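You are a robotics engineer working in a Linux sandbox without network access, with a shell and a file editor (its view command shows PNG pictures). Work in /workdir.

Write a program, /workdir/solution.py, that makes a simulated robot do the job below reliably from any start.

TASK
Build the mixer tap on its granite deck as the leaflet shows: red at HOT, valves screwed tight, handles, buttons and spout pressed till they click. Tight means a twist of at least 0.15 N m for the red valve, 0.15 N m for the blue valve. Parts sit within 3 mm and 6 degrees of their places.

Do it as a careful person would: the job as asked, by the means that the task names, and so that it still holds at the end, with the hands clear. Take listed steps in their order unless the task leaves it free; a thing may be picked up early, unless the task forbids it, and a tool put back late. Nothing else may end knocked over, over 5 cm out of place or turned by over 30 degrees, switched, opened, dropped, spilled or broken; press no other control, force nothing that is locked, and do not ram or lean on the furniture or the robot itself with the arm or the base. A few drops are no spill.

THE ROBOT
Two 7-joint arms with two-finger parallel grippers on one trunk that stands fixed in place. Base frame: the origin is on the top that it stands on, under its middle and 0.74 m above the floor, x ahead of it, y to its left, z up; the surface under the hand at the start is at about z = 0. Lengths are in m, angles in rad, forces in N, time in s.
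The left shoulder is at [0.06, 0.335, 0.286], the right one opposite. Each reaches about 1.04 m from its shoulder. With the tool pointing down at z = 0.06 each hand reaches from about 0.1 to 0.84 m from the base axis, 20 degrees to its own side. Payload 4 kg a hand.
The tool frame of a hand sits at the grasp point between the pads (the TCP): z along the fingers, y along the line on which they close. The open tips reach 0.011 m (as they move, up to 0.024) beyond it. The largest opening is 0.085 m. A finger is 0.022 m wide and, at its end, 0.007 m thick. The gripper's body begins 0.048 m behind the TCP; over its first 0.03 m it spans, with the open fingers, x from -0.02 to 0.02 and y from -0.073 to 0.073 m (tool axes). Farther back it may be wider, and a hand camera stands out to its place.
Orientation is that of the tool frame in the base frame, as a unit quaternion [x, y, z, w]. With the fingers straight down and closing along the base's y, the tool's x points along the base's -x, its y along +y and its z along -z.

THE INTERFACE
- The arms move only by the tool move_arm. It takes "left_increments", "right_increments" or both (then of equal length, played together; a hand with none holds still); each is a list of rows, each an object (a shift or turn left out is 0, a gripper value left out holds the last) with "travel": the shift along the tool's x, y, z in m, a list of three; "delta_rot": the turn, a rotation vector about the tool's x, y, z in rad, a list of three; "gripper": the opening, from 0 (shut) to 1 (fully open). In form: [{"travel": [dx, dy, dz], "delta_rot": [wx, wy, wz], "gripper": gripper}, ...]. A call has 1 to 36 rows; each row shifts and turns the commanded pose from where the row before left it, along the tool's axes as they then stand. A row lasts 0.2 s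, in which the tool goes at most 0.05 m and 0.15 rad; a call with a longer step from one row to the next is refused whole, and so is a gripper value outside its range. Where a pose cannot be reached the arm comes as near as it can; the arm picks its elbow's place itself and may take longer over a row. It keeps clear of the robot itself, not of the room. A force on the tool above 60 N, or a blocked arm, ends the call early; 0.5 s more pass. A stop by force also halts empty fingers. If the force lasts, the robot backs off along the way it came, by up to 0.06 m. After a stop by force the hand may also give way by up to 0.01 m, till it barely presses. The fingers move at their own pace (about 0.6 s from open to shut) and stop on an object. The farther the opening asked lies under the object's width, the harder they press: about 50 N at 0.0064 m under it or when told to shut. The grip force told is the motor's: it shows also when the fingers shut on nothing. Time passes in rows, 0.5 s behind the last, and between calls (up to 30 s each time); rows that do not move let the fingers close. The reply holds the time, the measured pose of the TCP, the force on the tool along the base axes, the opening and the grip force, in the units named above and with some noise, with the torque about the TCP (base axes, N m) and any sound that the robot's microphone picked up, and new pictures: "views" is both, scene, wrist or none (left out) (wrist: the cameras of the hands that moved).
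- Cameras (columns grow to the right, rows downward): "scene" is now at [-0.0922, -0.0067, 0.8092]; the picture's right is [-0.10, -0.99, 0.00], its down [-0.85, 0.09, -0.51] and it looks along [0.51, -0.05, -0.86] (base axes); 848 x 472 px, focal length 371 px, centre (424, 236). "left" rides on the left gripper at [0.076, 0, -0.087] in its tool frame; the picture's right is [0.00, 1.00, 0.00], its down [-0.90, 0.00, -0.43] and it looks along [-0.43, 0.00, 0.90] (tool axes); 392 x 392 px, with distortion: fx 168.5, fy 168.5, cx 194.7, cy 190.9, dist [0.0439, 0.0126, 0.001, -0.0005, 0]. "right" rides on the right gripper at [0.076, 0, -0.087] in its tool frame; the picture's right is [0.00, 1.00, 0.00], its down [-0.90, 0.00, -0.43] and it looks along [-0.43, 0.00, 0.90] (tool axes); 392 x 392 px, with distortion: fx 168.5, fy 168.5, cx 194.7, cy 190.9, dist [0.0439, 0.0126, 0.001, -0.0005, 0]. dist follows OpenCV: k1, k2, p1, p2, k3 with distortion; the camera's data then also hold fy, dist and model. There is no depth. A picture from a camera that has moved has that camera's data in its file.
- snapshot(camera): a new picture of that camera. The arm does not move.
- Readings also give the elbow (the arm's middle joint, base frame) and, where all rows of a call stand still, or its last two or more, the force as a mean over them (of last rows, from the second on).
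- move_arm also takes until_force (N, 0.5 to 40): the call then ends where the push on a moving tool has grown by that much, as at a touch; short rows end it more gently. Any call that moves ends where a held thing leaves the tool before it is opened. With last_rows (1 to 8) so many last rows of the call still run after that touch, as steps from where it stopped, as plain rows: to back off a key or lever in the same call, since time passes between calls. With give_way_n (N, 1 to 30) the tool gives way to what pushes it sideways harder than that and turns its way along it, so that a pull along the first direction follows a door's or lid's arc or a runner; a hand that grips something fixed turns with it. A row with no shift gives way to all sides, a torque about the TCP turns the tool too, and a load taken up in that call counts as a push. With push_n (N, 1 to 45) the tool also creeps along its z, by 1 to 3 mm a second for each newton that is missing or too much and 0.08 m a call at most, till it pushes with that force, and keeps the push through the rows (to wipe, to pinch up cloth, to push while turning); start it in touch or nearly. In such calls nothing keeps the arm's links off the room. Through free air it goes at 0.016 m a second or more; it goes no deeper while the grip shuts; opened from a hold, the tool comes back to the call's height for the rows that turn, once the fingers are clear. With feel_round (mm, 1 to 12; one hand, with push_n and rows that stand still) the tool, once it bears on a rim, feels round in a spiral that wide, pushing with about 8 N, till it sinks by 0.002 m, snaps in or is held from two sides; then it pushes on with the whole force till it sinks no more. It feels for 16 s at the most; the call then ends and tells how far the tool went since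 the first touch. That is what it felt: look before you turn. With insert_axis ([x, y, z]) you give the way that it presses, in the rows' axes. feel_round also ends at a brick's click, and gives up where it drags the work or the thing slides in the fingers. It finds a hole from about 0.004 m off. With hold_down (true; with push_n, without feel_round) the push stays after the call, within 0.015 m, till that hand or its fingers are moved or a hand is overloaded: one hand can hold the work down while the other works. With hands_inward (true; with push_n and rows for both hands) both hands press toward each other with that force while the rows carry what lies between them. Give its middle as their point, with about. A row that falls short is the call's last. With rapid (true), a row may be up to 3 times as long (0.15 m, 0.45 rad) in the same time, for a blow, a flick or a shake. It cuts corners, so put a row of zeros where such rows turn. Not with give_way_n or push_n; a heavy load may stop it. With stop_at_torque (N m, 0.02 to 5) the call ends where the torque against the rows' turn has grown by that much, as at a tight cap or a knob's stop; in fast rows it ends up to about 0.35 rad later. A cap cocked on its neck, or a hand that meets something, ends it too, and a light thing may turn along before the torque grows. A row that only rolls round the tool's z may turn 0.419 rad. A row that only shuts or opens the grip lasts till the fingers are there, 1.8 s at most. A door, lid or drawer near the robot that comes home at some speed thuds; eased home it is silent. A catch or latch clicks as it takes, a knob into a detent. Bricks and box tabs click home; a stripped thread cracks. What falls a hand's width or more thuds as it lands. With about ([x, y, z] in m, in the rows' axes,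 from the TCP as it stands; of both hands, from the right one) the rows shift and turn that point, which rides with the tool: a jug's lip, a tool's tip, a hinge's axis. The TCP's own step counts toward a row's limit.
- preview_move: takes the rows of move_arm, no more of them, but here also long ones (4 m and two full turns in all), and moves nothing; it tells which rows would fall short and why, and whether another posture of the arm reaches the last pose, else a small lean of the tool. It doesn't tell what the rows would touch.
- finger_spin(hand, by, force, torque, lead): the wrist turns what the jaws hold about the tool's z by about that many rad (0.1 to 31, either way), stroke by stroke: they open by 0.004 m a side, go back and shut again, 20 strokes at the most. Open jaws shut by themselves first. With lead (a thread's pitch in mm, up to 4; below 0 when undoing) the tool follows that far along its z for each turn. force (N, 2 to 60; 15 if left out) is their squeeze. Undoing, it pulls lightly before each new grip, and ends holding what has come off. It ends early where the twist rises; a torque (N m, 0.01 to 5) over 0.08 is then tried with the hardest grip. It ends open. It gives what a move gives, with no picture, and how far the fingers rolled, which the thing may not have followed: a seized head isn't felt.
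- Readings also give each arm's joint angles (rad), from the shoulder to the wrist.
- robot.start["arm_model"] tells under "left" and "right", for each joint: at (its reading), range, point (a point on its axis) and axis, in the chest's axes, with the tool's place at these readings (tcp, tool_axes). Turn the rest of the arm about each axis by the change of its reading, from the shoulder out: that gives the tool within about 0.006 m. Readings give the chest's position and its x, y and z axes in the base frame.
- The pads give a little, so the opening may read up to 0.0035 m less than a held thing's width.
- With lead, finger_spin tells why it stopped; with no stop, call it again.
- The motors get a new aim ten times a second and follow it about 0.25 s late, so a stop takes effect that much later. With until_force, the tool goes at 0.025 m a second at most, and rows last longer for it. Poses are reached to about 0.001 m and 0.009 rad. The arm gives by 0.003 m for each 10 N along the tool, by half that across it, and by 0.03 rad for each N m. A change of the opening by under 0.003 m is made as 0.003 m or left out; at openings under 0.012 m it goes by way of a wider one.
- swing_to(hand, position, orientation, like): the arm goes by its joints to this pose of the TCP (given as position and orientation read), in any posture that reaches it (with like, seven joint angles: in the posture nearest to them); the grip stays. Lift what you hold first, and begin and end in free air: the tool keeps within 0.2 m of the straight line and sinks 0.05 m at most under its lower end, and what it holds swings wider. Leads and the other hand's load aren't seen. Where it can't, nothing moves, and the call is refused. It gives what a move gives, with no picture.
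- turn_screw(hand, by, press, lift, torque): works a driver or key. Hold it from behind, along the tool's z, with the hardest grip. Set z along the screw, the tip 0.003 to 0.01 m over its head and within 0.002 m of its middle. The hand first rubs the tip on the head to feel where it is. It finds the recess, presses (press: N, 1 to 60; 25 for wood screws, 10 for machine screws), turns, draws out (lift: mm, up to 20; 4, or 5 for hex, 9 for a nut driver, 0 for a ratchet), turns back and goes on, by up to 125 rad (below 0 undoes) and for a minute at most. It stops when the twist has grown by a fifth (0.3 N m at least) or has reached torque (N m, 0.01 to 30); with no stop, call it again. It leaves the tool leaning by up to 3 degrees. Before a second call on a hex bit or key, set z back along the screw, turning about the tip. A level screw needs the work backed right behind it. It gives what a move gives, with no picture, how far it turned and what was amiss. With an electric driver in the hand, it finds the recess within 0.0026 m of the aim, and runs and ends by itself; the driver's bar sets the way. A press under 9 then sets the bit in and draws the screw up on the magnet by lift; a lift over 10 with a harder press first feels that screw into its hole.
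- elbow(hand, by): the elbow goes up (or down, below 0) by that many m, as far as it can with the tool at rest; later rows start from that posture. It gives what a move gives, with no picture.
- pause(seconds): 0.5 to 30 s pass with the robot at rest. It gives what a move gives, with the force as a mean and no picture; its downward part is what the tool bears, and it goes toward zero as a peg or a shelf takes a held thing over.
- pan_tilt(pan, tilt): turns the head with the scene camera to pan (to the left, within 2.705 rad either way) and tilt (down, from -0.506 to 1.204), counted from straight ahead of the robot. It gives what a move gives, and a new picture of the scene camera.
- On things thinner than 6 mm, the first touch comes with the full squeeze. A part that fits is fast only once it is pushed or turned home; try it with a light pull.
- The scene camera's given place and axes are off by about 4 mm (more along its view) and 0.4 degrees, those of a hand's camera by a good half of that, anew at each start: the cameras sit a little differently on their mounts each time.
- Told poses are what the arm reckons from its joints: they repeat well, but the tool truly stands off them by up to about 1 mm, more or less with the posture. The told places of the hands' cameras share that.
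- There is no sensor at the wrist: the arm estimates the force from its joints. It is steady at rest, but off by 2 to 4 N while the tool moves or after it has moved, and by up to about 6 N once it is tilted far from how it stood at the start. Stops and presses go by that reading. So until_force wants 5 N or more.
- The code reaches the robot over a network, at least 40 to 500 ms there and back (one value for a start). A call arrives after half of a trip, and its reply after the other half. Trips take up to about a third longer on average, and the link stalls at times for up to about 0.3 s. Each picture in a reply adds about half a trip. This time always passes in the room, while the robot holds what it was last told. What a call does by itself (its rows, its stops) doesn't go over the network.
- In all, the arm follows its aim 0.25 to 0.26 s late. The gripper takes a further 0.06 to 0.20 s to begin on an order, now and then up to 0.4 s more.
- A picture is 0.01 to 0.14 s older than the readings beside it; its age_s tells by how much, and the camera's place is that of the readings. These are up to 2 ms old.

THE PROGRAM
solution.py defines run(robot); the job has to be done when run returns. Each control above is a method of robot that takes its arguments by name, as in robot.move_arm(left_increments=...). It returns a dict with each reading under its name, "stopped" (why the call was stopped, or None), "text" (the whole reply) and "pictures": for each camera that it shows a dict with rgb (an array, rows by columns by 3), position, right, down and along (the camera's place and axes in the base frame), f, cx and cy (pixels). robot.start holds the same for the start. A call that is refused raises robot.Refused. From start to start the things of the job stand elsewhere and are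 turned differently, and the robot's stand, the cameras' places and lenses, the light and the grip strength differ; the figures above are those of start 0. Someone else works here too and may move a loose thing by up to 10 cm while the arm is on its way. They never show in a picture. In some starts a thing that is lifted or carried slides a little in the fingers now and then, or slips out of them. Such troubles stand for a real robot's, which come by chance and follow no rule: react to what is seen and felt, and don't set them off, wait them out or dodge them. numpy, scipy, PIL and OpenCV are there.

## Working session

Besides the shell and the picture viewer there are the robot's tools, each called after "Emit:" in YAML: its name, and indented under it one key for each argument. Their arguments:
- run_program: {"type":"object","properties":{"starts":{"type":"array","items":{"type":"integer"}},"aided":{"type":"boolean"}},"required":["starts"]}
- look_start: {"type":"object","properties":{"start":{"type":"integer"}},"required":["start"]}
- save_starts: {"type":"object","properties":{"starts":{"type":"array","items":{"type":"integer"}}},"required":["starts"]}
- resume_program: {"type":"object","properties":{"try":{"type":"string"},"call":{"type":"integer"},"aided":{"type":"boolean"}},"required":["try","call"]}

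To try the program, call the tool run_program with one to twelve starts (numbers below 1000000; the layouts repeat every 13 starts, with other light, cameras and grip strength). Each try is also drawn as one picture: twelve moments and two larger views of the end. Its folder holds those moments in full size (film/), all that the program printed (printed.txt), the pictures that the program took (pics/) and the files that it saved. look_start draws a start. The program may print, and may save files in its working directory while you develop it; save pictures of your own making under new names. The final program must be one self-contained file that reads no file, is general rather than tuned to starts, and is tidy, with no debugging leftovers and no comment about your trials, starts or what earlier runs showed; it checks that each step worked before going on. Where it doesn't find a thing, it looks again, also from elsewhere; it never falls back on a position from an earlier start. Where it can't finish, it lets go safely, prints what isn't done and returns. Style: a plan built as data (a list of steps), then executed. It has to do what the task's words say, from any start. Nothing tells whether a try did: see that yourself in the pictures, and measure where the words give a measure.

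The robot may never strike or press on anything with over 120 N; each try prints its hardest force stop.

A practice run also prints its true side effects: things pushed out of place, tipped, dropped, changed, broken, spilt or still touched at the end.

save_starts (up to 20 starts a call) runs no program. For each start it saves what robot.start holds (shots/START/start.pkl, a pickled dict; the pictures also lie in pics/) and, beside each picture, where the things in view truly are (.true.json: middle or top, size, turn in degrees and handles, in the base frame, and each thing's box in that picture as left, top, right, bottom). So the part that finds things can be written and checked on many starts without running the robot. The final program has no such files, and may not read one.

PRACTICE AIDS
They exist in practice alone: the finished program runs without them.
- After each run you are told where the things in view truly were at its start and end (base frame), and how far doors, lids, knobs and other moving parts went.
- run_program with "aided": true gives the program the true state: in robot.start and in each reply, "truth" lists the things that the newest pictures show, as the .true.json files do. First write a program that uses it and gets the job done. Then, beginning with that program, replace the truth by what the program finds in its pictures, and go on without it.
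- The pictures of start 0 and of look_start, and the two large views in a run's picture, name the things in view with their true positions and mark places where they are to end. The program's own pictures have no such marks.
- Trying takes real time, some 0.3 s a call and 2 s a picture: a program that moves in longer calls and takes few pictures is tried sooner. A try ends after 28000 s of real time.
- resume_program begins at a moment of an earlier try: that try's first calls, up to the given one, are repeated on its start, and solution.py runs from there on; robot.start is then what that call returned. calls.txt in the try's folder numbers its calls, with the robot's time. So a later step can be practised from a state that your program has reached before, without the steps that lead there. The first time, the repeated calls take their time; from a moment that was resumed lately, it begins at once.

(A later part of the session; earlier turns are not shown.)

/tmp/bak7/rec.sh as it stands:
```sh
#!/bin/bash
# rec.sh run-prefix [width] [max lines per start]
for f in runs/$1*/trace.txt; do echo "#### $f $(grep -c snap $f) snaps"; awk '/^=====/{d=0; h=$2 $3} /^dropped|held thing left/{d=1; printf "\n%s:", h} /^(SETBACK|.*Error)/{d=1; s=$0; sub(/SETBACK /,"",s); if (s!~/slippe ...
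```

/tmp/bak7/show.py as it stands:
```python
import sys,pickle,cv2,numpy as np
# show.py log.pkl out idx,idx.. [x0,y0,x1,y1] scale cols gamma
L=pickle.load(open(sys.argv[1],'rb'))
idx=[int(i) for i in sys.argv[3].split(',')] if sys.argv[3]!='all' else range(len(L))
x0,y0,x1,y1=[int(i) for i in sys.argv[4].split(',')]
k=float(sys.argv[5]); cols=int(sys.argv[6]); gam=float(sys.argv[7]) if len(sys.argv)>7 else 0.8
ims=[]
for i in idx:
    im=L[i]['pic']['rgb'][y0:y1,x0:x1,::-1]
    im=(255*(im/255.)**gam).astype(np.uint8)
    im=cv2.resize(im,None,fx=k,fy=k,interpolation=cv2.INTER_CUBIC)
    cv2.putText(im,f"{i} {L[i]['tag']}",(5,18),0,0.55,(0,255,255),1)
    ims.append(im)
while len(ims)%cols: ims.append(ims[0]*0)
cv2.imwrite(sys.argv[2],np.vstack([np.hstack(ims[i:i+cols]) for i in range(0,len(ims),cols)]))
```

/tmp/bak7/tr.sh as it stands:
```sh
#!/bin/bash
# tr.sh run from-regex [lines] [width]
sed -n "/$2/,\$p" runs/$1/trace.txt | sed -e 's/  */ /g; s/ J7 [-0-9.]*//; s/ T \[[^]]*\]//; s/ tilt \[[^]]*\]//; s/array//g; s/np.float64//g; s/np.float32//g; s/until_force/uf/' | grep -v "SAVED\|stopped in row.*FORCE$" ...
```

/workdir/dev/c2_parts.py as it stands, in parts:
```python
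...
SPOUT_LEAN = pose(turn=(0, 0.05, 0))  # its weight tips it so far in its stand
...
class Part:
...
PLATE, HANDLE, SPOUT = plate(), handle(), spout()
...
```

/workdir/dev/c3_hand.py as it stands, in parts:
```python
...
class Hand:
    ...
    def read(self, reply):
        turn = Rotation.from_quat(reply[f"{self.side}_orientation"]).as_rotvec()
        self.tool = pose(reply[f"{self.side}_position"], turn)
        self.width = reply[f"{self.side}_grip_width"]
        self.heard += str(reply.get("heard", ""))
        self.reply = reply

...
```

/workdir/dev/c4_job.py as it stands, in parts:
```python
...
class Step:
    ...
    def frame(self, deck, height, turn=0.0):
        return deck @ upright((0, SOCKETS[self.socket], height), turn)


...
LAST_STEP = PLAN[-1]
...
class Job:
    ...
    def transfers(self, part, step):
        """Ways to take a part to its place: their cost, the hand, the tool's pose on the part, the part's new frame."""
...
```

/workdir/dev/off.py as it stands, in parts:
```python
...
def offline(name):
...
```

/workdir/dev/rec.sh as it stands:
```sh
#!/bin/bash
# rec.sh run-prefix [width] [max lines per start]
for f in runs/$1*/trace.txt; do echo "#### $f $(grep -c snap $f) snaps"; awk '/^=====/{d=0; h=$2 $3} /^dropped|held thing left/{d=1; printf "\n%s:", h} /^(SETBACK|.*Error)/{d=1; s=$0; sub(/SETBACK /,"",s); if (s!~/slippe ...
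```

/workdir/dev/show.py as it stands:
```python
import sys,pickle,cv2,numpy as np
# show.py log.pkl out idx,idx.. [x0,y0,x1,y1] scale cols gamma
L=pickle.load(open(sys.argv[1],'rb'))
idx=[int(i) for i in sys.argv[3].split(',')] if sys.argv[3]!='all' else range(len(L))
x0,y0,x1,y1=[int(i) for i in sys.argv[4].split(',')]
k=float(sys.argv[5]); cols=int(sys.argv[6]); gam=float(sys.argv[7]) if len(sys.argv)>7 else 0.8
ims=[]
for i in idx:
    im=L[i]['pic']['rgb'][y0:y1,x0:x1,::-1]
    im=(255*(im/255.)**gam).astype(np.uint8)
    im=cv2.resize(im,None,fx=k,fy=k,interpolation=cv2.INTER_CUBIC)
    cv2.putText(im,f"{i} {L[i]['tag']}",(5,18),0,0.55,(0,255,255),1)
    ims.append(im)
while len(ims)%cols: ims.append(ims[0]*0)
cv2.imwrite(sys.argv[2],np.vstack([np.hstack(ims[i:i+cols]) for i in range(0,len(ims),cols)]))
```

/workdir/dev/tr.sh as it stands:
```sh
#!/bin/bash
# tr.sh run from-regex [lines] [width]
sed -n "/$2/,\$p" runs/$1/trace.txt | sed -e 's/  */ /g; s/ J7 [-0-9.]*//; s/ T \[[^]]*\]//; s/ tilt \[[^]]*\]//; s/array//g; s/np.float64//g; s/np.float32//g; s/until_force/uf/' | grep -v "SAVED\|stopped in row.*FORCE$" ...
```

Emit:
run_program:
  starts: [52,53,54,55,57,58,59,60]
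  aided: true

```text
start 52: the program ran to its end; ended at 1096 s after 520 calls; force stops 0; side effects: none; picture: runs/031_start52/film.png
truly, at the start (base frame, m): granite tap deck middle [0.437, -0.135, 0.062], turned 124.0 degrees; cover plate middle [0.725, -0.352, 0.022], turned -139.0 degrees; flat rosette middle [0.723, -0.18, 0.014], turned 131.0 degrees; bell shroud middle [0.368, 0.144, 0.024], turned 133.0 degrees; spline sleeve middle [0.322, 0.193, 0.017], turned 133.0 degrees; flat rosette middle [0.667, -0.229, 0.014], turned 131.0 degrees; bell shroud middle [0.317, 0.096, 0.024], turned 133.0 degrees; spline sleeve middle [0.278, 0.152, 0.017], turned 133.0 degrees; tall spout collar middle [0.612, -0.291, 0.024], turned 131.0 degrees; spout bush middle [0.582, -0.363, 0.014], turned 131.0 degrees; red valve middle [0.712, -0.277, 0.04], turned 131.0 degrees; cross handle middle [0.257, 0.05, 0.026], turned 133.0 degrees; red button middle [0.234, 0.199, 0.018], turned 133.0 degrees; blue valve middle [0.765, -0.231, 0.04], turned 131.0 degrees; cross handle middle [0.199, -0.005, 0.026], turned 133.0 degrees; blue button middle [0.275, 0.239, 0.018], turned 133.0 degrees
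truly, at the end (base frame, m): granite tap deck middle [0.437, -0.135, 0.062], turned 124.0 degrees; cover plate middle [0.438, -0.134, 0.078], turned 125.0 degrees; flat rosette middle [0.489, -0.208, 0.088], turned 93.0 degrees; bell shroud middle [0.488, -0.209, 0.108], turned 35.0 degrees; flat rosette middle [0.386, -0.061, 0.088], turned -147.0 degrees; bell shroud middle [0.386, -0.06, 0.108], turned 156.0 degrees; tall spout collar middle [0.437, -0.134, 0.098], turned 93.0 degrees; spout bush middle [0.438, -0.134, 0.118], turned 93.0 degrees; cross handle middle [0.488, -0.209, 0.14], turned 34.0 degrees; red button middle [0.488, -0.209, 0.159], turned 36.0 degrees; cross handle middle [0.386, -0.061, 0.14], turned 124.0 degrees; blue button middle [0.386, -0.061, 0.159], turned 156.0 degrees; swan neck spout middle [0.472, -0.111, 0.184], turned 124.0 degrees; mixer tap leaflet middle [0.334, -0.363, 0.133], turned 133.0 degrees

start 53: the program ran to its end; ended at 1863 s after 800 calls; force stops 0; side effects: none; picture: runs/031_start53/film.png
truly, at the start (base frame, m): granite tap deck middle [0.441, -0.174, 0.062], turned 134.0 degrees; cover plate middle [0.712, -0.401, 0.022], turned -126.0 degrees; flat rosette middle [0.673, -0.233, 0.014], turned 144.0 degrees; bell shroud middle [0.374, 0.062, 0.024], turned 133.0 degrees; spline sleeve middle [0.327, 0.112, 0.017], turned 133.0 degrees; flat rosette middle [0.628, -0.294, 0.014], turned 144.0 degrees; bell shroud middle [0.323, 0.014, 0.024], turned 133.0 degrees; spline sleeve middle [0.283, 0.071, 0.017], turned 133.0 degrees; tall spout collar middle [0.589, -0.366, 0.024], turned 144.0 degrees; spout bush middle [0.575, -0.443, 0.014], turned 144.0 degrees;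 red valve middle [0.683, -0.33, 0.04], turned 144.0 degrees; cross handle middle [0.263, -0.031, 0.026], turned 133.0 degrees; red button middle [0.239, 0.118, 0.018], turned 133.0 degrees; blue valve middle [0.725, -0.274, 0.04], turned 144.0 degrees; cross handle middle [0.205, -0.087, 0.026], turned 133.0 degrees; blue button middle [0.28, 0.157, 0.018], turned 133.0 degrees
truly, at the end (base frame, m): granite tap deck middle [0.441, -0.174, 0.062], turned 134.0 degrees; cover plate middle [0.44, -0.174, 0.078], turned 134.0 degrees; flat rosette middle [0.503, -0.238, 0.088], turned 74.0 degrees; bell shroud middle [0.504, -0.239, 0.108], turned 46.0 degrees; flat rosette middle [0.378, -0.109, 0.088], turned -179.0 degrees; bell shroud middle [0.378, -0.109, 0.108], turned 44.0 degrees; tall spout collar middle [0.441, -0.174, 0.098], turned 127.0 degrees; spout bush middle [0.441, -0.174, 0.118], turned 82.0 degrees; cross handle middle [0.504, -0.239, 0.14], turned 44.0 degrees; red button middle [0.504, -0.239, 0.159], turned 15.0 degrees; cross handle middle [0.378, -0.109, 0.14], turned 44.0 degrees; blue button middle [0.378, -0.109, 0.159], turned 46.0 degrees; swan neck spout middle [0.471, -0.145, 0.184], turned 134.0 degrees; mixer tap leaflet middle [0.318, -0.467, 0.133], turned 136.0 degrees

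start 54: the program ran to its end; ended at 2108 s after 943 calls; force stops 0; side effects: none; picture: runs/031_start54/film.png
truly, at the start (base frame, m): granite tap deck middle [0.459, 0.005, 0.062], turned 69.0 degrees; cover plate middle [0.445, -0.397, 0.022], turned 173.0 degrees; flat rosette middle [0.572, -0.28, 0.014], turned 83.0 degrees; bell shroud middle [0.565, 0.217, 0.024], turned 90.0 degrees; spline sleeve middle [0.565, 0.285, 0.017], turned 90.0 degrees; flat rosette middle [0.498, -0.271, 0.014], turned 83.0 degrees; bell shroud middle [0.495, 0.217, 0.024], turned 90.0 degrees; spline sleeve middle [0.505, 0.285, 0.017], turned 90.0 degrees; tall spout collar middle [0.415, -0.272, 0.024], turned 83.0 degrees; spout bush middle [0.341, -0.298, 0.014], turned 83.0 degrees; red valve middle [0.493, -0.337, 0.04], turned 83.0 degrees; cross handle middle [0.42, 0.225, 0.026], turned 90.0 degrees; red button middle [0.505, 0.35, 0.018], turned 90.0 degrees; blue valve middle [0.562, -0.346, 0.04], turned 83.0 degrees; cross handle middle [0.34, 0.225, 0.026], turned 90.0 degrees; blue button middle [0.562, 0.35, 0.018], turned 90.0 degrees
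truly, at the end (base frame, m): granite tap deck middle [0.459, 0.005, 0.062], turned 69.0 degrees; cover plate middle [0.459, 0.005, 0.078], turned -111.0 degrees; flat rosette middle [0.427, -0.079, 0.088], turned 157.0 degrees; bell shroud middle [0.426, -0.079, 0.108], turned -23.0 degrees; flat rosette middle [0.493, 0.089, 0.088], turned 157.0 degrees; bell shroud middle [0.492, 0.089, 0.108], turned -21.0 degrees; tall spout collar middle [0.459, 0.004, 0.098], turned 127.0 degrees; spout bush middle [0.46, 0.005, 0.118], turned 157.0 degrees; cross handle middle [0.426, -0.079, 0.14], turned 68.0 degrees; red button middle [0.426, -0.079, 0.159], turned -21.0 degrees; cross handle middle [0.492, 0.088, 0.14], turned 68.0 degrees; blue button middle [0.492, 0.088, 0.159], turned 9.0 degrees; swan neck spout middle [0.382, 0.452, 0.014], turned 148.0 degrees; valve board middle [0.453, -0.332, 0.012], turned 83.0 degrees
un
    job.carry_out(step)
    ~~~~~~~~~~~~~^^^^^^
  File "solution.py", line 2029, in carry_out
    proud = self.persist(step, self.place, step)
  File "solution.py", line 2025, in persist
    raise Stuck(f"{aim}: {trouble}")
<run_path>.Stuck: spout (middle): the deck is not where it is looked for

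start 55: the program ran to its end; ended at 1187 s after 563 calls; force stops 0; side effects: none; picture: runs/031_start55/film.png
truly, at the start (base frame, m): granite tap deck middle [0.454, -0.142, 0.062], turned 125.0 degrees; cover plate middle [0.74, -0.372, 0.022], turned -138.0 degrees; flat rosette middle [0.737, -0.2, 0.014], turned 132.0 degrees; bell shroud middle [0.395, 0.12, 0.024], turned 131.0 degrees; spline sleeve middle [0.35, 0.171, 0.017], turned 131.0 degrees; flat rosette middle [0.681, -0.25, 0.014], turned 132.0 degrees; bell shroud middle [0.342, 0.074, 0.024], turned 131.0 degrees; spline sleeve middle [0.305, 0.131, 0.017], turned 131.0 degrees; tall spout collar middle [0.627, -0.312, 0.024], turned 132.0 degrees; spout bush middle [0.598, -0.385, 0.014], turned 132.0 degrees; red valve middle [0.727, -0.297, 0.04], turned 132.0 degrees; cross handle middle [0.28, 0.03, 0.026], turned 131.0 degrees; red button middle [0.262, 0.18, 0.018], turned 131.0 degrees; blue valve middle [0.779, -0.251, 0.04], turned 132.0 degrees; cross handle middle [0.22, -0.023, 0.026], turned 131.0 degrees; blue button middle [0.305, 0.218, 0.018], turned 131.0 degrees
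truly, at the end (base frame, m): granite tap deck middle [0.454, -0.142, 0.062], turned 125.0 degrees; cover plate middle [0.453, -0.143, 0.078], turned 125.0 degrees; flat rosette middle [0.506, -0.217, 0.088], turned 94.0 degrees; bell shroud middle [0.505, -0.217, 0.108], turned 64.0 degrees; flat rosette middle [0.403, -0.068, 0.088], turned -145.0 degrees; bell shroud middle [0.403, -0.069, 0.108], turned -176.0 degrees; tall spout collar middle [0.454, -0.142, 0.098], turned 95.0 degrees; spout bush middle [0.454, -0.142, 0.118], turned 124.0 degrees; cross handle middle [0.505, -0.216, 0.14], turned 35.0 degrees; red button middle [0.505, -0.216, 0.159], turned 34.0 degrees; cross handle middle [0.402, -0.068, 0.14], turned 125.0 degrees; blue button middle [0.402, -0.068, 0.159], turned 154.0 degrees; swan neck spout middle [0.489, -0.118, 0.184], turned 125.0 degrees; mixer tap leaflet middle [0.266, -0.3, 0.133], turned 133.0 degrees

start 57: the program ran to its end; ended at 1497 s after 646 calls; force stops 0; side effects: none; picture: runs/031_start57/film.png
truly, at the start (base frame, m): granite tap deck middle [0.475, 0.1, 0.062], turned 97.0 degrees; cover plate middle [0.478, -0.293, 0.022], turned -174.0 degrees; flat rosette middle [0.576, -0.151, 0.014], turned 96.0 degrees; bell shroud middle [0.565, 0.317, 0.024], turned 90.0 degrees; spline sleeve middle [0.565, 0.385, 0.017], turned 90.0 degrees; flat rosette middle [0.501, -0.159, 0.014], turned 96.0 degrees; bell shroud middle [0.495, 0.317, 0.024], turned 90.0 degrees; spline sleeve middle [0.505, 0.385, 0.017], turned 90.0 degrees; tall spout collar middle [0.421, -0.179, 0.024], turned 96.0 degrees; spout bush middle [0.355, -0.221, 0.014], turned 96.0 degrees; red valve middle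 [0.511, -0.224, 0.04], turned 96.0 degrees; cross handle middle [0.42, 0.325, 0.026], turned 90.0 degrees; red button middle [0.505, 0.45, 0.018], turned 90.0 degrees; blue valve middle [0.581, -0.217, 0.04], turned 96.0 degrees; cross handle middle [0.34, 0.325, 0.026], turned 90.0 degrees; blue button middle [0.562, 0.45, 0.018], turned 90.0 degrees
truly, at the end (base frame, m): granite tap deck middle [0.475, 0.1, 0.062], turned 97.0 degrees; cover plate middle [0.475, 0.1, 0.078], turned -83.0 degrees; flat rosette middle [0.486, 0.01, 0.088], turned -173.0 degrees; bell shroud middle [0.486, 0.01, 0.108], turned 7.0 degrees; flat rosette middle [0.465, 0.189, 0.088], turned 150.0 degrees; bell shroud middle [0.464, 0.189, 0.108], turned -31.0 degrees; tall spout collar middle [0.475, 0.1, 0.098], turned 67.0 degrees; spout bush middle [0.474, 0.1, 0.118], turned 67.0 degrees; cross handle middle [0.486, 0.01, 0.14], turned 97.0 degrees; red button middle [0.486, 0.01, 0.159], turned 25.0 degrees; cross handle middle [0.464, 0.189, 0.14], turned 97.0 degrees; blue button middle [0.464, 0.189, 0.159], turned -5.0 degrees; swan neck spout middle [0.447, 0.298, 0.022], turned -84.0 degrees; handle board middle [0.453, 0.392, 0.016], turned 93.0 degrees
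 2195, in run
    job.carry_out(step)
    ~~~~~~~~~~~~~^^^^^^
  File "solution.py", line 2029, in carry_out
    proud = self.persist(step, self.place, step)
  File "solution.py", line 2025, in persist
    raise Stuck(f"{aim}: {trouble}")
<run_path>.Stuck: spout (middle): no hand can carry the spout

start 58: the simulator could not run this start; take another

start 59: the program ran to its end; ended at 1274 s after 487 calls; force stops 0; side effects: none; picture: runs/031_start59/film.png
truly, at the start (base frame, m): granite tap deck middle [0.504, 0.089, 0.062], turned 103.0 degrees; cover plate middle [0.458, -0.279, 0.022], turned -176.0 degrees; flat rosette middle [0.561, -0.141, 0.014], turned 94.0 degrees; bell shroud middle [0.557, 0.326, 0.024], turned 89.0 degrees; spline sleeve middle [0.559, 0.394, 0.017], turned 89.0 degrees; flat rosette middle [0.486, -0.146, 0.014], turned 94.0 degrees; bell shroud middle [0.487, 0.327, 0.024], turned 89.0 degrees; spline sleeve middle [0.499, 0.395, 0.017], turned 89.0 degrees; tall spout collar middle [0.405, -0.162, 0.024], turned 94.0 degrees; spout bush middle [0.337, -0.201, 0.014], turned 94.0 degrees; red valve middle [0.493, -0.212, 0.04], turned 94.0 degrees; cross handle middle [0.413, 0.336, 0.026], turned 89.0 degrees; red button middle [0.5, 0.46, 0.018], turned 89.0 degrees; blue valve middle [0.563, -0.207, 0.04], turned 94.0 degrees; cross handle middle [0.333, 0.338, 0.026], turned 89.0 degrees; blue button middle [0.557, 0.459, 0.018], turned 89.0 degrees
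truly, at the end (base frame, m): granite tap deck middle [0.504, 0.089, 0.062], turned 103.0 degrees; cover plate middle [0.505, 0.09, 0.078], turned -77.0 degrees; flat rosette middle [0.525, 0.002, 0.088], turned 164.0 degrees; bell shroud middle [0.524, 0.001, 0.108], turned 12.0 degrees; flat rosette middle [0.484, 0.177, 0.088], turned 164.0 degrees; bell shroud middle [0.484, 0.177, 0.108], turned 12.0 degrees; tall spout collar middle [0.504, 0.088, 0.098], turned 72.0 degrees; spout bush middle [0.5, 0.113, 0.102], turned 10.0 degrees; cross handle middle [0.525, 0.001, 0.14], turned 12.0 degrees; red button middle [0.525, 0.001, 0.159], turned -18.0 degrees; cross handle middle [0.484, 0.177, 0.14], turned 13.0 degrees; blue button middle [0.484, 0.177, 0.159], turned 12.0 degrees; swan neck spout middle [0.517, 0.132, 0.184], turned 163.0 degrees; handle board middle [0.443, 0.396, 0.016], turned 89.0 degrees
 2195, in run
    job.carry_out(step)
    ~~~~~~~~~~~~~^^^^^^
  File "solution.py", line 2029, in carry_out
    proud = self.persist(step, self.place, step)
  File "solution.py", line 2025, in persist
    raise Stuck(f"{aim}: {trouble}")
<run_path>.Stuck: spout (middle): no hand can carry the spout

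start 60: the program ran to its end; ended at 1797 s after 737 calls; force stops 0; side effects: none; picture: runs/031_start60/film.png
truly, at the start (base frame, m): granite tap deck middle [0.487, -0.025, 0.062], turned 85.0 degrees; cover plate middle [0.421, -0.403, 0.022], turned -178.0 degrees; flat rosette middle [0.528, -0.268, 0.014], turned 92.0 degrees; bell shroud middle [0.566, 0.216, 0.024], turned 92.0 degrees; spline sleeve middle [0.563, 0.284, 0.017], turned 92.0 degrees; flat rosette middle [0.453, -0.271, 0.014], turned 92.0 degrees; bell shroud middle [0.496, 0.214, 0.024], turned 92.0 degrees; spline sleeve middle [0.503, 0.282, 0.017], turned 92.0 degrees; tall spout collar middle [0.372, -0.285, 0.024], turned 92.0 degrees; spout bush middle [0.303, -0.322, 0.014], turned 92.0 degrees; red valve middle [0.459, -0.336, 0.04], turned 92.0 degrees; cross handle middle [0.42, 0.219, 0.026], turned 92.0 degrees; red button middle [0.501, 0.347, 0.018], turned 92.0 degrees; blue valve middle [0.529, -0.334, 0.04], turned 92.0 degrees; cross handle middle [0.34, 0.216, 0.026], turned 92.0 degrees; blue button middle [0.558, 0.349, 0.018], turned 92.0 degrees
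truly, at the end (base frame, m): granite tap deck middle [0.539, -0.055, 0.062], turned 67.0 degrees; cover plate middle [0.539, -0.054, 0.078], turned -113.0 degrees; flat rosette middle [0.505, -0.137, 0.088], turned 167.0 degrees; bell shroud middle [0.505, -0.137, 0.108], turned 7.0 degrees; flat rosette middle [0.574, 0.029, 0.088], turned 160.0 degrees; bell shroud middle [0.573, 0.029, 0.108], turned 6.0 degrees; tall spout collar middle [0.54, -0.054, 0.098], turned 40.0 degrees; spout bush middle [0.539, -0.054, 0.118], turned 39.0 degrees; cross handle middle [0.505, -0.138, 0.14], turned 67.0 degrees; red button middle [0.505, -0.138, 0.159], turned -24.0 degrees; cross handle middle [0.574, 0.028, 0.14], turned 73.0 degrees; blue button middle [0.574, 0.028, 0.159], turned -24.0 degrees; swan neck spout middle [0.412, -0.001, 0.014], turned -100.0 degrees; valve board middle [0.419, -0.338, 0.012], turned 92.0 degrees
 2195, in run
    job.carry_out(step)
    ~~~~~~~~~~~~~^^^^^^
  File "solution.py", line 2029, in carry_out
    proud = self.persist(step, self.place, step)
  File "solution.py", line 2025, in persist
    raise Stuck(f"{aim}: {trouble}")
<run_path>.Stuck: spout (middle): no hand can carry the spout
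```

```bash
cd /workdir; dev/rec.sh 031 700 8
```

```text
#### runs/031_start52/trace.txt 5 snaps

spout(middle): s.33@127 s.43@130 P(r c9.13 l-0.01,0.64 t90) s.56@94 [1 0 0 ]t93 s.53@94 [0 -0 0]t93 P(r c11.78 l0.11,0.11 t94) s.7@93 [0 0 1]t93 s.68@93 [0 0 1]t93 P(l c1.71 l-0.68,0.77 t0) P(r c0 l-0.05,0 t0)
#### runs/031_start53/trace.txt 5 snaps

coverplate: P(r c0.21 l-0.01,0 t0) !the fingers did not close on it s.62@0 [-0 -0 -1]t0 s.66@0 [-0 -0 -1]t0 P(r c0 l0.0,0 t0) !the fingers did not close on it s.65@0 [-0 0 -1]t0 P(r c0.22 l0.0,0 t0) !the hand met something on its wa s.59@0 [-0 -0 -1 ]t0 P(r c0.17 l0.0,0 t0) !it is not where it was s.65@0 [0 0 -0]t0 P(r c0.15 l0.0,0 t0)
spout(middle): s.52@101 s.53@100 P(r c10.61 l0.23,0.23 t100) s.58@93 [0 -1 1]t93 s.56@93 [-0 -1 0]t93 P(r c1.98 l-0.68,0.76 t0) !the deck is not where it is look s.55@93 [-0 -0 0]t93 s.57@92 [-0 -0 0]t93 P(r c1.95 l-0.68,0.75 t0) !the deck is not where it is look s.57@93 [-0 -0 0]t93 s.56@92 [-0 -0 0]t93 P(r c1.96 l-0.68,0.76 t0) !the deck is not where it is look s.57@93 [0 -0 1 ]t93 s.57@92 [0 -0 0]t93 P(r c1.95 l-0.68,0.75 t0) !the deck is not where it is look s.57@93 [0 -0 0]t93 s.52@92 [-0 -0 0]t93 P(r c1.95 l-0.68,0.75 t0) P(r c1.04 l-0.05,-0 t0)
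#### runs/031_start54/trace.txt 4 snaps

coverplate: P(r c0 l0.09,0 t0)
spout(middle): s s.49@93 [-0 0 1]t93 s.48@93 [-0 -0 1]t93 P(l c1.86 l-0.68,0.77 t0) !the deck is not where it is look s.5@93 [-0 -0 1]t93 s.49@93 [0 0 2]t93 P(l c1.86 l-0.68,0.77 t0) !the deck is not where it is look s.47@93 [-0 -0 0]t93 s.49@94 [-0 3 1]t93 P(l c1.86 l-0.68,0.78 t0) !the deck is not where it is look s.5@87 [-6 -1 4]t93 s.48@94 [-0 -0 1]t93 P(l c1.87 l-0.68,0.78 t0) !the deck is not where it is look s.48@98 [-6 -7 4]t93 s.49@94 [-0 0 1]t93 P(l c1.86 l-0.68,0.77 t0) !the deck is not where it is look s.5@87 [-6 -1 4 ]t93 s.48@93 [-0 0 1]t93 P(l c1.84 l-0.68,0.76 t0) !the deck is not where it is look s.48@93 [-0 -0 1]t93 s.48@94 [-0 -0 1]t93 P(l c1.87 l-0.68,0.77 t0) !the deck i
#### runs/031_start55/trace.txt 5 snaps

coverplate: P(r c0.26 l0.0,-0 t0)
spout(middle): s.77@92 s.76@93 P(r c11 l-0.01,-0.01 t93) s.6@94 [0 -0 0]t93 s.59@94 [0 -1 0]t93 P(r c11.47 l-0.01,-0.01 t94) s.74@93 [0 0 0]t93 s.77@93 [0 -0 0]t93 P(l c1.76 l-0.59,0.84 t0) P(r c0 l-0.05,-0 t0)
#### runs/031_start57/trace.txt 4 snaps
 !it slipped in the fingers
shroud(cold): s.48@4 [2 0 -1]t0 P(l c0.18 l0.0,-0 t0)
bluebutton: !the fingers did not close on it s.68@0 [1 -1 -0]t0 P(l c0.13 l0.0,-0 t0)
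spout(middle): s.54@94 s.59@94 !no hand can carry the spout s.55@94 [-1 -0 3]t95 s.58@96 [-1 -1 2]t95 !no hand can carry the spout s.53@95 [-1 -0 3 ]t95 s.59@95 [-1 -1 2]t95 !no hand can carry the spout s.54@94 [-1 -0 3]t95 s.57@95 [-0 -0 2]t95 !no hand can carry the spout s.5@96 [-1 -1 3]t95 s.59@94 [-1 -0 2]t95 !no hand can carry the spout s.53@95 [-1 -0 3]t95 s.6@95 [-1 -0 2]t95 !no hand can carry the spout s.52@95 [-1 -0 3 ]t95 s.58@95 [-0 -0 2]t95 !no hand can carry the spout s.52@87 [-1 1 6]t95 s.56@95 [-0 -0 2]t95 !no hand can carry the spout s.51@94 [-1 -0 3]t95 s.59@95 [-0 -0 2]t95 !no hand can carry the spout
#### runs/031_start59/trace.txt 4 snaps

coverplate: P(r c0.39 l-0.0,0 t0)
spout(middle): s.62@99 [-1 1 0]t100 s.65@99 [-1 1 0]t100 P(l c10.71 l-0.01,-0.01 t99) s.63@92 [-0 0 0]t93 s.68@93 [0 0 0]t93 P(l c1.87 l-0.68,0.76 t0) !no hand can carry the spout !no hand can carry the spout !no hand can carry the spout !no hand can carry the spout !no hand can carry the spout !no hand can carry the spout !no hand can carry the spout !no hand can carry the spout !no hand can carry the spout
#### runs/031_start60/trace.txt 4 snaps

rosette(hot): s.67@0 [-0 0 -1]t0 P(r c0 l0.0,0 t0)
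spout(middle): s.12@104 [76 -66 100]t88 s.12@99 [69 -67 105 ]t88 s.64@88 [1 0 0]t88 s.66@86 [-0 -2 0]t88 P(l c1.43 l-0.68,0.69 t0) !the deck is not where it is look s.66@87 [-0 -1 0]t88 s.67@87 [-0 -2 0]t88 P(l c1.44 l-0.68,0.69 t0) !the deck is not where it is look s.64@88 [0 -0 1]t88 s.64@86 [-1 -2 1]t88 P(l c1.42 l-0.68,0.68 t0)
spout(middle): s.43@92 [0 -2 1]t93 s.52@94 [0 -0 1]t93 !no hand can carry the spout s.52@92 [0 0 1]t93 s.52@93 [0 -0 1]t93 !no hand can carry the spout s.52@92 [0 0 0]t93 s.52@93 [0 -0 1]t93 !no hand can carry the spout s.54@92 [0 0 1]t93 s.51@93 [0 0 1]t93 !no hand can carry the spout s.52@92 [0 0 1]t93 s.52@92 [0 -0 0]t93 !no hand can carry the spout s.52@92 [0 0 1]t93 s.51@93 [0 -0 1]t93 !no hand can carry the spout
```

```bash
cd /workdir; dev/tr.sh 031_start54 "^plan left cost 1.86" 44 150 | grep -v "^3[0-9]* .*85.0" ; echo; dev/tr.sh 031_start59 "^plan left cost 1.87" 50 150 | grep -v "^preview"| head -40
```

```text
plan left cost 1.86 lean -0.68 0.77 to tilt 0 [459.6 5.4 103.6] room 75.7
455 928.2 L 10 [33.0] [387.6 494.8 78.1] yaw 151.5 F [0.2, 1.0, -0.1] w 0.0328 0.1 
456 930.8 L 10 {'uf': 10} [387.7 495.5 32.4] yaw 151.9 F [-1.0, 0.4, -0.3] w 0.0328 0.1 
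457 931.6 L 1 [387.8 494.6 29. ] yaw 152.1 F [-1.2, 1.7, 0.5] w 0.0328 0.1 
458 932.8 L 1 [0.0] [387.8 494.2 29.6] yaw 151.9 F [-1.6, 0.0, 0.5] w 0.0208 43.3 
459 933.8 L 2 [387.1 494.4 59.4] yaw 152.0 F [-0.1, 1.4, -1.4] w 0.0208 43.2 
460 939.0 L 19 [451.3 16.7 248.5] yaw 126.5 F [-1.4, 1.1, -4.6] w 0.0208 42.8 
461 941.4 L 9 {'uf': 12} [451.4 15.9 204. ] yaw 126.4 F [1.1, 0.7, -4.5] w 0.0208 42.3 
462 942.2 L 1 [451.8 16.1 204.4] yaw 126.4 F [1.0, 0.6, -4.5] w 0.0208 42.9 pic122 
464 946.4 L 11 [414.4 66.6 240.9] yaw 126.4 F [-1.2, 1.0, -2.3] w 0.0208 43.2 pic123 
deck [-0.6 -0. -0.1] r[-0. -0. 2.7]
465 950.4 L 9 [451. 16.5 247.4] yaw 126.4 F [1.1, 1.6, -4.0] w 0.0208 43.1 
466 952.8 L 9 {'uf': 12} [450.6 16.4 202.8] yaw 126.8 F [-0.5, 0.0, -3.8] w 0.0208 43.4 
467 953.6 L 1 [451. 16.4 203.7] yaw 126.9 F [-0.6, -0.1, -3.6] w 0.0208 42.6 pic124 
469 958.1 L 11 [412.9 66.1 240.3] yaw 126.5 F [0.1, 0.0, -2.5] w 0.0208 43.0 pic125 
deck [-0.1 0.5 -0.1] r[ 0. 0. -0.6]
470 962.3 L 9 [451.4 17.1 246.8] yaw 126.6 F [-3.1, 1.4, -4.3] w 0.0208 42.7 
471 964.7 L 9 {'uf': 12} [451.2 16.8 204.6] yaw 126.6 F [-0.8, 3.4, -4.6] w 0.0208 42.7 
472 965.5 L 1 [451.2 16.6 205.2] yaw 126.6 F [-0.8, 3.3, -4.4] w 0.0208 42.6 pic126 
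474 970.0 L 11 [413.8 67. 240.3] yaw 126.8 F [-0.5, 1.1, -3.2] w 0.0208 42.8 pic127 
deck [ 0.1 -0.4 -0.2] r[ 0. -0. 0.1]
475 973.9 L 9 [450.5 15.2 247.3] yaw 126.6 F [-1.7, 1.0, -4.1] w 0.0208 42.4 
476 976.3 L 9 {'uf': 12} [450. 16.7 203.7] yaw 126.6 F [-2.5, 2.5, -4.7] w 0.0208 42.9 
477 977.1 L 1 [450.4 16.9 204.1] yaw 126.6 F [-2.4, 2.5, -4.5] w 0.0208 42.7 pic128 
479 981.5 L 11 [413.2 66.5 240.3] yaw 126.6 F [-2.2, 0.1, -2.4] w 0.0208 43.2 pic129 
deck [-0.6 -0. -0.2] r[0. 0. 0.2]
SETBACK the deck is not where it is looked for
480 986.0 L 18 [389.2 495.9 59.1] yaw 151.8 F [-0.5, 0.0, -2.9] w 0.0208 42.6 
481 988.6 L 9 {'uf': 5} [388.5 494. 30.1] yaw 151.7 F [-0.8, 1.7, -2.9] w 0.0208 42.3 
482 989.8 L 1 [37.0] [388.5 494. 30.2] yaw 151.7 F [-0.8, 1.5, -0.4] w 0.0372 0.1 
483 991.7 L 6 [436.6 468.6 88.7] yaw 151.8 F [-0.1, 1.1, -1.3] w 0.0372 0.1 
484 993.1 L 1 [85.0] [436.4 468.5 88.4] yaw 152.3 F [-0.6, -0.3, -1.6] w 0.0853 0.1 
485 995.1 L 7 [436.1 468.4 172.9] yaw 152.2 F [0.9, -0.2, -1.4] w 0.0853 0.0 pic130 
487 998.8 L 15 [85.0] [478.7 468.6 220.2] yaw 68.7 F [0.5, -0.4, -1.3] w 0.0853 0.1 pic131 
489 1004.5 L 25 [85.0] [345.4 432.7 220. ] yaw -111.6 F [-0.1, 1.9, -1.4] w 0.0853 0.1 pic132 
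491 1006.1 L 4 [85.0] [268.8 376.1 220.2] yaw -111.6 F [-1.1, 0.3, 0.3] w 0.0853 0.0 pic133 
493 1018.1 L 20 [85.0] [334.8 501.7 210. ] yaw 100.1 F [-1.0, 0.7, -0.1] w 0.0853 0.0 pic134 
495 1021.0 L 11 [85.0] [350.9 519.6 210. ] yaw 175.1 F [-0.1, 0.5, -1.7] w 0.0853 0.1 pic135 
497 1024.0 L 11 [85.0] [336.7 540.2 210.2] yaw -105.0 F [-3.5, 0.6, -2.1] w 0.0853 0.0 pic136 
499 1026.9 L 11 [85.0] [314.1 531.7 209.9] yaw -30.5 F [-0.2, -0.6, -1.8] w 0.0853 0.1 pic137 
study [331.1 521.3 0. ] 4 ((0.5), 93, ([377.7, 458.1, 14.2]), 'TRUE [-0. -0.1 1.8] yaw 40 tilt 93')
501 1038.7 L 33 [85.0] [376.9 437.8 210.2] yaw 87.0 F [-1.5, 0.0, 0.1] w 0.0853 0.0 pic138 
503 1041.6 L 11 [85.0] [396.8 451.5 210.4] yaw 161.5 F [-1.2, 0.1, -1.8] w 0.0853 0.1 pic139 
505 1044.7 L 12 [85.0] [386.4 475.8 209.4] yaw -118.7 F [0.0, -1.4, 1.3] w 0.0853 0.0 pic140 

plan left cost 1.87 lean -0.68 0.76 to tilt 0 [505.3 89. 104.1] room 150.1
471 1232.4 L 17 [33.0] [481.4 578.3 77. ] yaw -120.9 F [-0.8, 1.3, 2.7] w 0.0331 0.1 
472 1235.4 L 10 {'uf': 10} [483. 577.7 32.3] yaw -121.1 F [0.0, 1.6, 3.2] w 0.0331 0.0 
473 1236.6 L 1 [481.7 577.8 27.7] yaw -121.0 F [-0.1, 1.6, 3.0] w 0.0331 0.1 
474 1238.2 L 1 [0.0] [481.8 577.8 28. ] yaw -121.0 F [-0.4, 1.4, 3.3] w 0.0209 48.9 
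475 1239.5 L 2 [482.2 577.6 58.3] yaw -121.0 F [-1.1, 0.1, -0.7] w 0.0209 48.4 
476 1246.2 L 21 [493.5 93.1 224.8] yaw 163.9 F [-0.5, -1.9, -1.9] w 0.0209 48.9 
477 1248.2 L 5 {'uf': 12} [492.1 93.3 203.7] yaw 163.9 F [0.7, -2.9, -1.3] w 0.0209 48.8 
478 1249.4 L 1 [492.5 92.9 204.6] yaw 163.9 F [0.4, -2.8, -1.6] w 0.0209 48.6 pic127 
deck [-0.2 -0.1 -0. ] r[-0. 0. -1.3]
479 1251.1 L 2 [492.6 92.3 195.3] yaw 163.5 F [0.2, -1.9, 0.0] w 0.0209 49.5 
480 1252.3 L 1 [492.6 92.6 195.9] yaw 163.5 F [0.0, -1.9, -0.1] w 0.0209 48.6 
481 1254.9 L 7 {'uf': 6} [493.1 92.6 176.5] yaw 163.5 F [-0.6, -1.9, 1.2] w 0.0209 48.6 
foot 32.5
482 1256.2 L 1 [37.0] [493.1 92.5 176.5] yaw 163.5 F [-0.1, -2.0, 1.1] w 0.0373 0.1 
483 1258.4 L 6 [433.7 110.3 227.1] yaw 163.5 F [0.3, -2.4, 0.0] w 0.0373 0.0 
484 1260.2 L 1 [85.0] [434.2 109.9 227. ] yaw 163.4 F [-0.2, -2.0, 0.0] w 0.0851 0.0 
485 1262.6 L 7 [433.4 109.6 312.6] yaw 163.5 F [0.8, -1.8, -0.6] w 0.0851 0.1 pic128 
SETBACK no hand can carry the spout
SETBACK no hand can carry the spout
SETBACK no hand can carry the spout
SETBACK no hand can carry the spout
SETBACK no hand can carry the spout
SETBACK no hand can carry the spout
SETBACK no hand can carry the spout
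SETBACK no hand can carry the spout
SETBACK no hand can carry the spout
Traceback (most recent call last):
 File "solution.py", line 2195, in run
 job.carry_out(step)
 ~~~~~~~~~~~~~^^^^^^
 File "solution.py", line 2029, in carry_out
 proud = self.persist(step, self.place, step)
 File "solution.py", line 2025, in persist
 raise Stuck(f"{aim}: {trouble}")
<run_path>.Stuck: spout (middle): no hand can carry the spout

486 1264.5 L 2 [434. 110.2 379.6] yaw 163.4 F [0.8, -2.3, -0.7] w 0.0851 0.0 
487 1273.6 L swing_to [419.7 540.3 399.6] yaw 118.9 F [0.8, -2.1, -1.2] w 0.0851 0.1 
```

```bash
cd /workdir; for s in 59 57 60; do echo "== $s"; grep "^preview" runs/031_start$s/trace.txt | cut -c1-150 | sort | uniq -c | sort -rn | head -3; grep "SAVED" runs/031_start$s/trace.txt | tail -1; grep -B9 "no hand can" runs/031_start$s/trace.txt | grep -o "pic[0-9]*" | head -5 | tr '\n' ' '; done; dev/tr.sh 031_start60 "^plan left cost 1.42" 60 150 | grep -v "85.0\] " | tail -32 | head -24
```

```text
== 59
SAVED at call 389
pic128 == 57
SAVED at call 396
pic114 pic115 pic116 pic117 pic118 == 60
SAVED at call 386
pic178 pic179 pic180 pic181 pic182 plan left cost 1.42 lean -0.68 0.68 to tilt 0 [486.7 -24.8 104.5] room 8.6
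577 1334.6 L 17 [33.0] [385.6 164.1 84.1] yaw -125.8 F [-0.1, 0.1, -0.9] w 0.0328 0.0 
578 1337.3 L 10 {'uf': 10} [384.5 164. 38. ] yaw -125.8 F [-0.8, -0.3, -1.8] w 0.0328 0.0 
579 1338.3 L 1 [385.5 163.1 34.4] yaw -125.8 F [1.1, -2.0, -2.0] w 0.0328 0.0 
580 1339.4 L 1 [0.0] [385.3 163.3 34.4] yaw -125.9 F [0.4, -1.3, 0.0] w 0.0209 42.5 
581 1340.5 L 2 [386.1 164.1 64.6] yaw -125.4 F [1.6, 2.3, -5.3] w 0.0212 42.6 
582 1345.0 L 24 [437.9 54.8 233.5] yaw 161.2 F [1.3, -1.1, -2.3] w 0.0 34.5 
 >> heard: thud | stopped in row 17 (left hand): the held thing left the tool
583 1346.0 L 1 [437.8 55.4 232.4] yaw 161.3 F [1.0, -0.9, -1.8] w 0.0 35.0 pic169 
SETBACK it slipped out of the fingers
584 1347.4 L 1 [37.0] [437.8 55.4 232.4] yaw 161.3 F [1.1, -1.0, -1.8] w 0.0368 0.0 
585 1349.4 L 6 [428.4 62.1 311.8] yaw 161.3 F [-0.1, -0.1, -2.2] w 0.0368 0.1 
587 1353.0 L 7 [428.1 61.5 396. ] yaw 161.2 F [0.4, -2.1, -0.4] w 0.0853 0.1 pic170 
study [534.8 -48.9 73.5] 4 ((0.43), 92, ([407.5, 1.8, 16.4]), 'TRUE [ 0.2 -2.5 1.4] yaw 40 tilt 93')
study [407.5 1.8 0. ] 4 ((0.52), 94, ([407.2, 1.8, 14.7]), 'TRUE [ 0.5 -0.6 1.3] yaw 1 tilt 93')
610 1419.0 L 4 [413.9 20.7 379.7] yaw -109.6 F [-0.3, -1.1, -1.2] w 0.0853 0.0 
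611 1429.7 L swing_to [420. 539.8 399.9] yaw 118.7 F [0.5, 0.4, -0.7] w 0.0853 0.0 
612 1431.0 R pan_tilt {'pan': 0.0, 'tilt': 0.95} [ 420.6 -539.8 399.4] yaw -118.4 F [0.8, -1.6, -0.9] w 0.0687 0.0 pic182 
SETBACK no hand can carry the spout
study [396. 83. 0.] 4 ((0.52), 92, ([407.3, 1.6, 13.7]), 'TRUE [0.3 0.6 1.1] yaw -45 tilt 93')
study [407.3 1.6 0. ] 4 ((0.52), 93, ([407.4, 1.7, 14.2]), 'TRUE [ 0.4 -0. 1.2] yaw -24 tilt 93')
635 1489.6 L 4 [414.1 20.4 379.9] yaw -109.3 F [1.3, -1.4, 1.9] w 0.0853 0.1 
636 1500.4 L swing_to [419.9 539.8 400.3] yaw 118.9 F [0.0, -2.5, -0.8] w 0.0853 0.2 
637 1501.7 R pan_tilt {'pan': 0.0, 'tilt': 0.95} [ 420.6 -539.8 399.4] yaw -118.4 F [0.6, -1.7, -1.1] w 0.0687 0.2 pic194 
```

View /workdir/runs/031_start59/film.png

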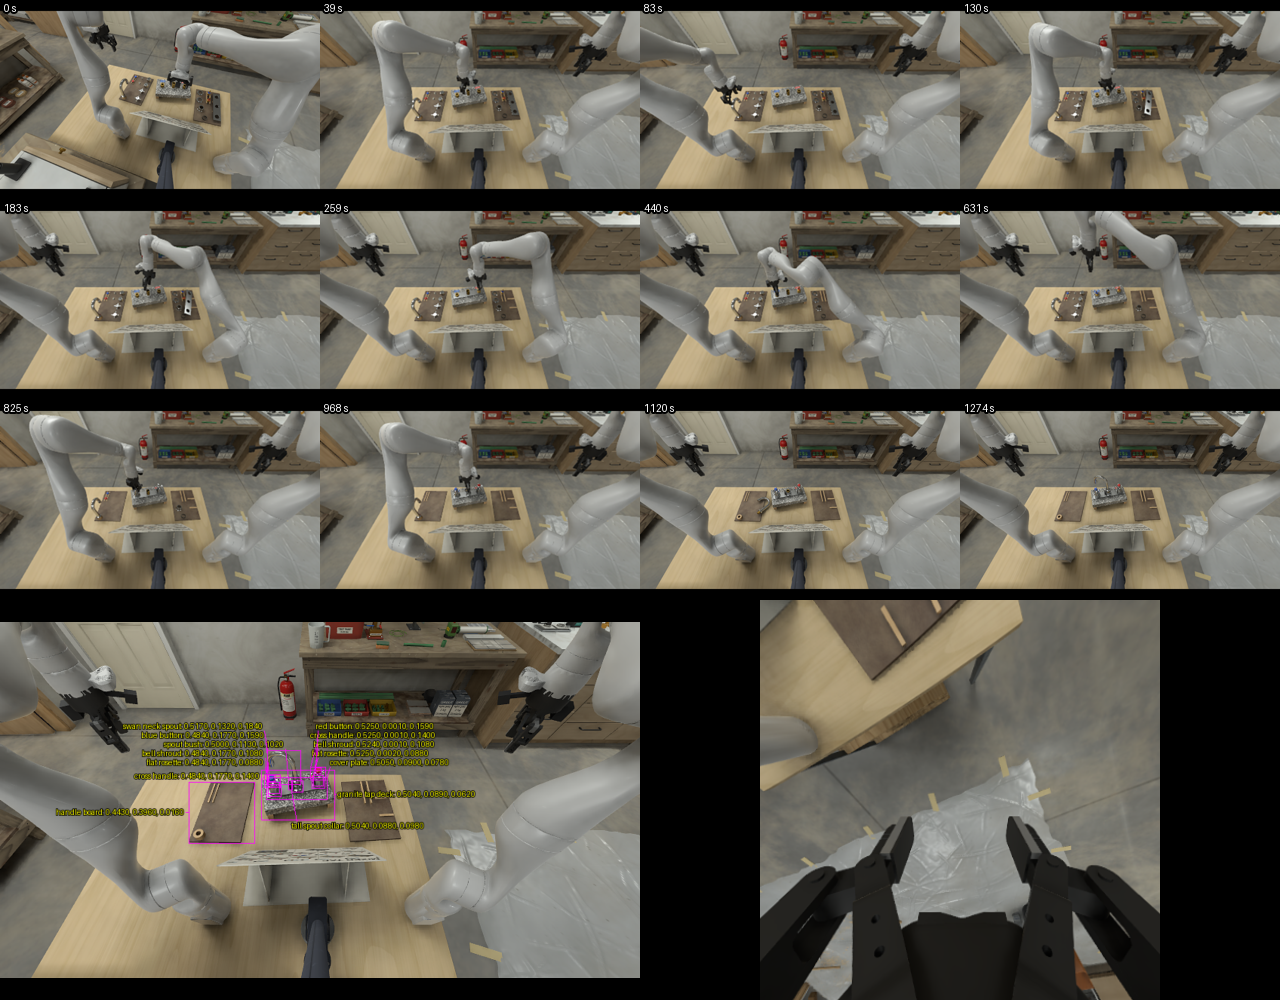

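```bash
cd /workdir; dev/tr.sh 031_start59 "===== spout bush\|===== bush" 44 150 | grep -v "^plan\|^A\|^B\|deck" | tail -30 | head -26; cat > dev/t_59.py <<'EOF'
exec(open('/workdir/dev/off.py').read())
job=offline('031_start59_389')
job.loose=[]
for turn in np.radians([60,90,120,-60]):
    part=Part(SPOUT, LAST_STEP.frame(job.deck, LAST_STEP.seat + LAST_STEP.proud, turn) @ SPOUT_LEAN)
    job.loose=[part]
    print(np.degrees(turn), sorted((round(w[0],2),w[1].side) for w in job.transfers(part,LAST_STEP))[:4])
EOF
python3 dev/t_59.py
```

```text
370 936.2 L 2 [ 336. -199.8 64. ] yaw 123.2 F [0.2, -0.8, 0.8] w 0.0367 49.1 
371 940.3 L 15 [505.1 88.8 158.2] yaw 103.1 F [0.5, -1.3, -0.2] w 0.0367 49.0 pic92 
372 942.1 L 2 [505. 88.5 149.3] yaw 103.1 F [0.3, -1.0, 2.0] w 0.0367 47.9 
373 943.2 L 1 [505. 88.5 149.2] yaw 103.1 F [0.2, -0.9, 2.0] w 0.0367 48.7 
374 944.8 L 4 {'uf': 6} [505.2 88.7 148. ] yaw 103.1 F [0.7, -1.5, 1.6] w 0.0367 48.9 
foot 50.4
375 962.4 L 3 {'push_n': 10, 'feel_round': 5} [501.4 91.4 145.6] yaw 100.4 F [6.3, -4.7, 10.1] w 0.0367 48.5 
 >> the left tool went since the first touch: [-0.004, 0.0027, -0.0024]
felt 48.0
376 963.7 L 1 [496.6 93.6 150.9] yaw 100.7 F [0.9, -0.6, 0.6] w 0.0367 48.8 
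377 965.5 L 4 [505.5 89.3 157.5] yaw 103.5 F [-0.7, -1.1, 2.0] w 0.0367 48.8 pic93 
378 967.3 L 2 [504.2 89.3 150.2] yaw 103.5 F [-0.3, -1.2, 1.0] w 0.0367 48.7 
379 968.5 L 1 [505.5 88.6 148.9] yaw 103.1 F [0.0, -0.7, 1.7] w 0.0367 48.9 
380 970.0 L 4 {'uf': 6} [505.2 88.8 144.9] yaw 103.1 F [0.2, -0.6, 2.1] w 0.0367 49.2 
foot 47.3
381 978.5 L 3 {'push_n': 10, 'feel_round': 5} [502.4 89.6 145.4] yaw 102.2 F [0.4, -1.5, 0.2] w 0.0367 49.0 
 >> the left tool went since the first touch: [-0.0027, 0.0009, 0.0004] | stopped in row 3 (left hand): it sank and bears again, or is held from two s
felt 47.8
382 979.7 L 1 [501.7 90. 157.5] yaw 102.2 F [1.0, -1.5, -1.5] w 0.0367 48.4 
383 981.5 L 4 [505.1 89. 157.3] yaw 102.8 F [-0.4, -0.8, 1.5] w 0.0367 48.6 pic94 
384 983.3 L 2 [504. 89. 149.7] yaw 102.8 F [1.2, -1.4, 2.1] w 0.0367 48.9 
385 984.5 L 1 [505.1 89.1 148.8] yaw 103.2 F [-0.3, -1.9, 1.9] w 0.0367 48.6 
386 986.1 L 4 {'uf': 6} [505. 88.8 145. ] yaw 103.2 F [-1.8, -1.0, 1.7] w 0.0367 49.0 
foot 47.4
387 1003.7 L 3 {'push_n': 10, 'feel_round': 5} [504.4 92.8 139.2] yaw 100.4 F [-6.7, 7.7, 10.3] w 0.0367 49.5 
 >> the left tool went since the first touch: [-0.0009, 0.0041, -0.0059]
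59.99999999999999 [(np.float64(inf), 'left'), (np.float64(inf), 'left'), (np.float64(inf), 'left'), (np.float64(inf), 'left')]
90.0 [(np.float64(inf), 'left'), (np.float64(inf), 'left'), (np.float64(inf), 'left'), (np.float64(inf), 'left')]
119.99999999999999 [(np.float64(inf), 'left'), (np.float64(inf), 'left'), (np.float64(inf), 'left'), (np.float64(inf), 'left')]
-59.99999999999999 [(np.float64(inf), 'left'), (np.float64(inf), 'left'), (np.float64(inf), 'left'), (np.float64(inf), 'left')]
```

```bash
cd /workdir; dev/tr.sh 031_start59 "===== bush" 60 190 | sed -n '2,14p;40,48p'; python3 dev/show.py runs/031_start59/log.pkl v/s59a.png 90,91,92,93,94,95 110,110,290,290 3 3
```

```text
plan left cost 0.07 lean 0.0 -0.0 to tilt 0 [504.7 89. 113.1] room 15.3
365 927.3 L 11 [ 280.7 -168.4 151.9] yaw 123.1 F [-0.1, -1.2, 0.3] w 0.0576 0.0 pic90 
A [-3.2 2.1 0. ] r[-0. -0. 0.] 0.29
366 929.8 L 6 [52.8] [ 335.6 -200.5 52.4] yaw 123.1 F [0.7, -0.9, 1.0] w 0.0536 0.0 pic91 
B [1.4 0.2 0. ] r[-0. -0. 0.] 0.34 AB [ 0.5 0.1 -0. ] r[-0. 0. 0.] 0.29
truth TRUE [-1.5 9.3 0. ] yaw 1 tilt 0
367 931.6 L 3 {'uf': 10} [ 336. -200.2 39. ] yaw 123.1 F [0.4, -1.1, 1.6] w 0.0536 0.1 
368 932.8 L 1 [ 336.4 -200.1 33.5] yaw 123.1 F [0.1, -1.3, 1.5] w 0.0536 0.0 
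369 934.9 L 1 [0.0] [ 335.7 -200.4 34. ] yaw 123.2 F [0.1, -0.7, 1.6] w 0.0367 49.1 
370 936.2 L 2 [ 336. -199.8 64. ] yaw 123.2 F [0.2, -0.8, 0.8] w 0.0367 49.1 
371 940.3 L 15 [505.1 88.8 158.2] yaw 103.1 F [0.5, -1.3, -0.2] w 0.0367 49.0 pic92 
deck [ 0.2 -0. 0.2] r[-0. 0. 1.2]
372 942.1 L 2 [505. 88.5 149.3] yaw 103.1 F [0.3, -1.0, 2.0] w 0.0367 47.9 
felt 41.6
proud 1.6
388 1005.5 L 1 [52.8] [504.4 92.8 139.1] yaw 100.4 F [-0.1, -0.3, 1.1] w 0.0527 0.0 
389 1007.1 L 3 [506.2 89.3 163.4] yaw 100.4 F [1.4, -1.4, 0.0] w 0.0527 0.1 pic95 
deck [ 0. -0.1 -0.1] r[ 0. 0. -1.3]
seen 0.39
===== spout (middle)
plan left cost 0.47 lean -0.05 0.0 to tilt 0 [504.8 89.1 104.1] room 77.1
392 1012.1 L 12 [85.0] [364. 463.4 187.6] yaw 88.7 F [0.6, -2.1, -0.1] w 0.0851 0.0 pic96 
```

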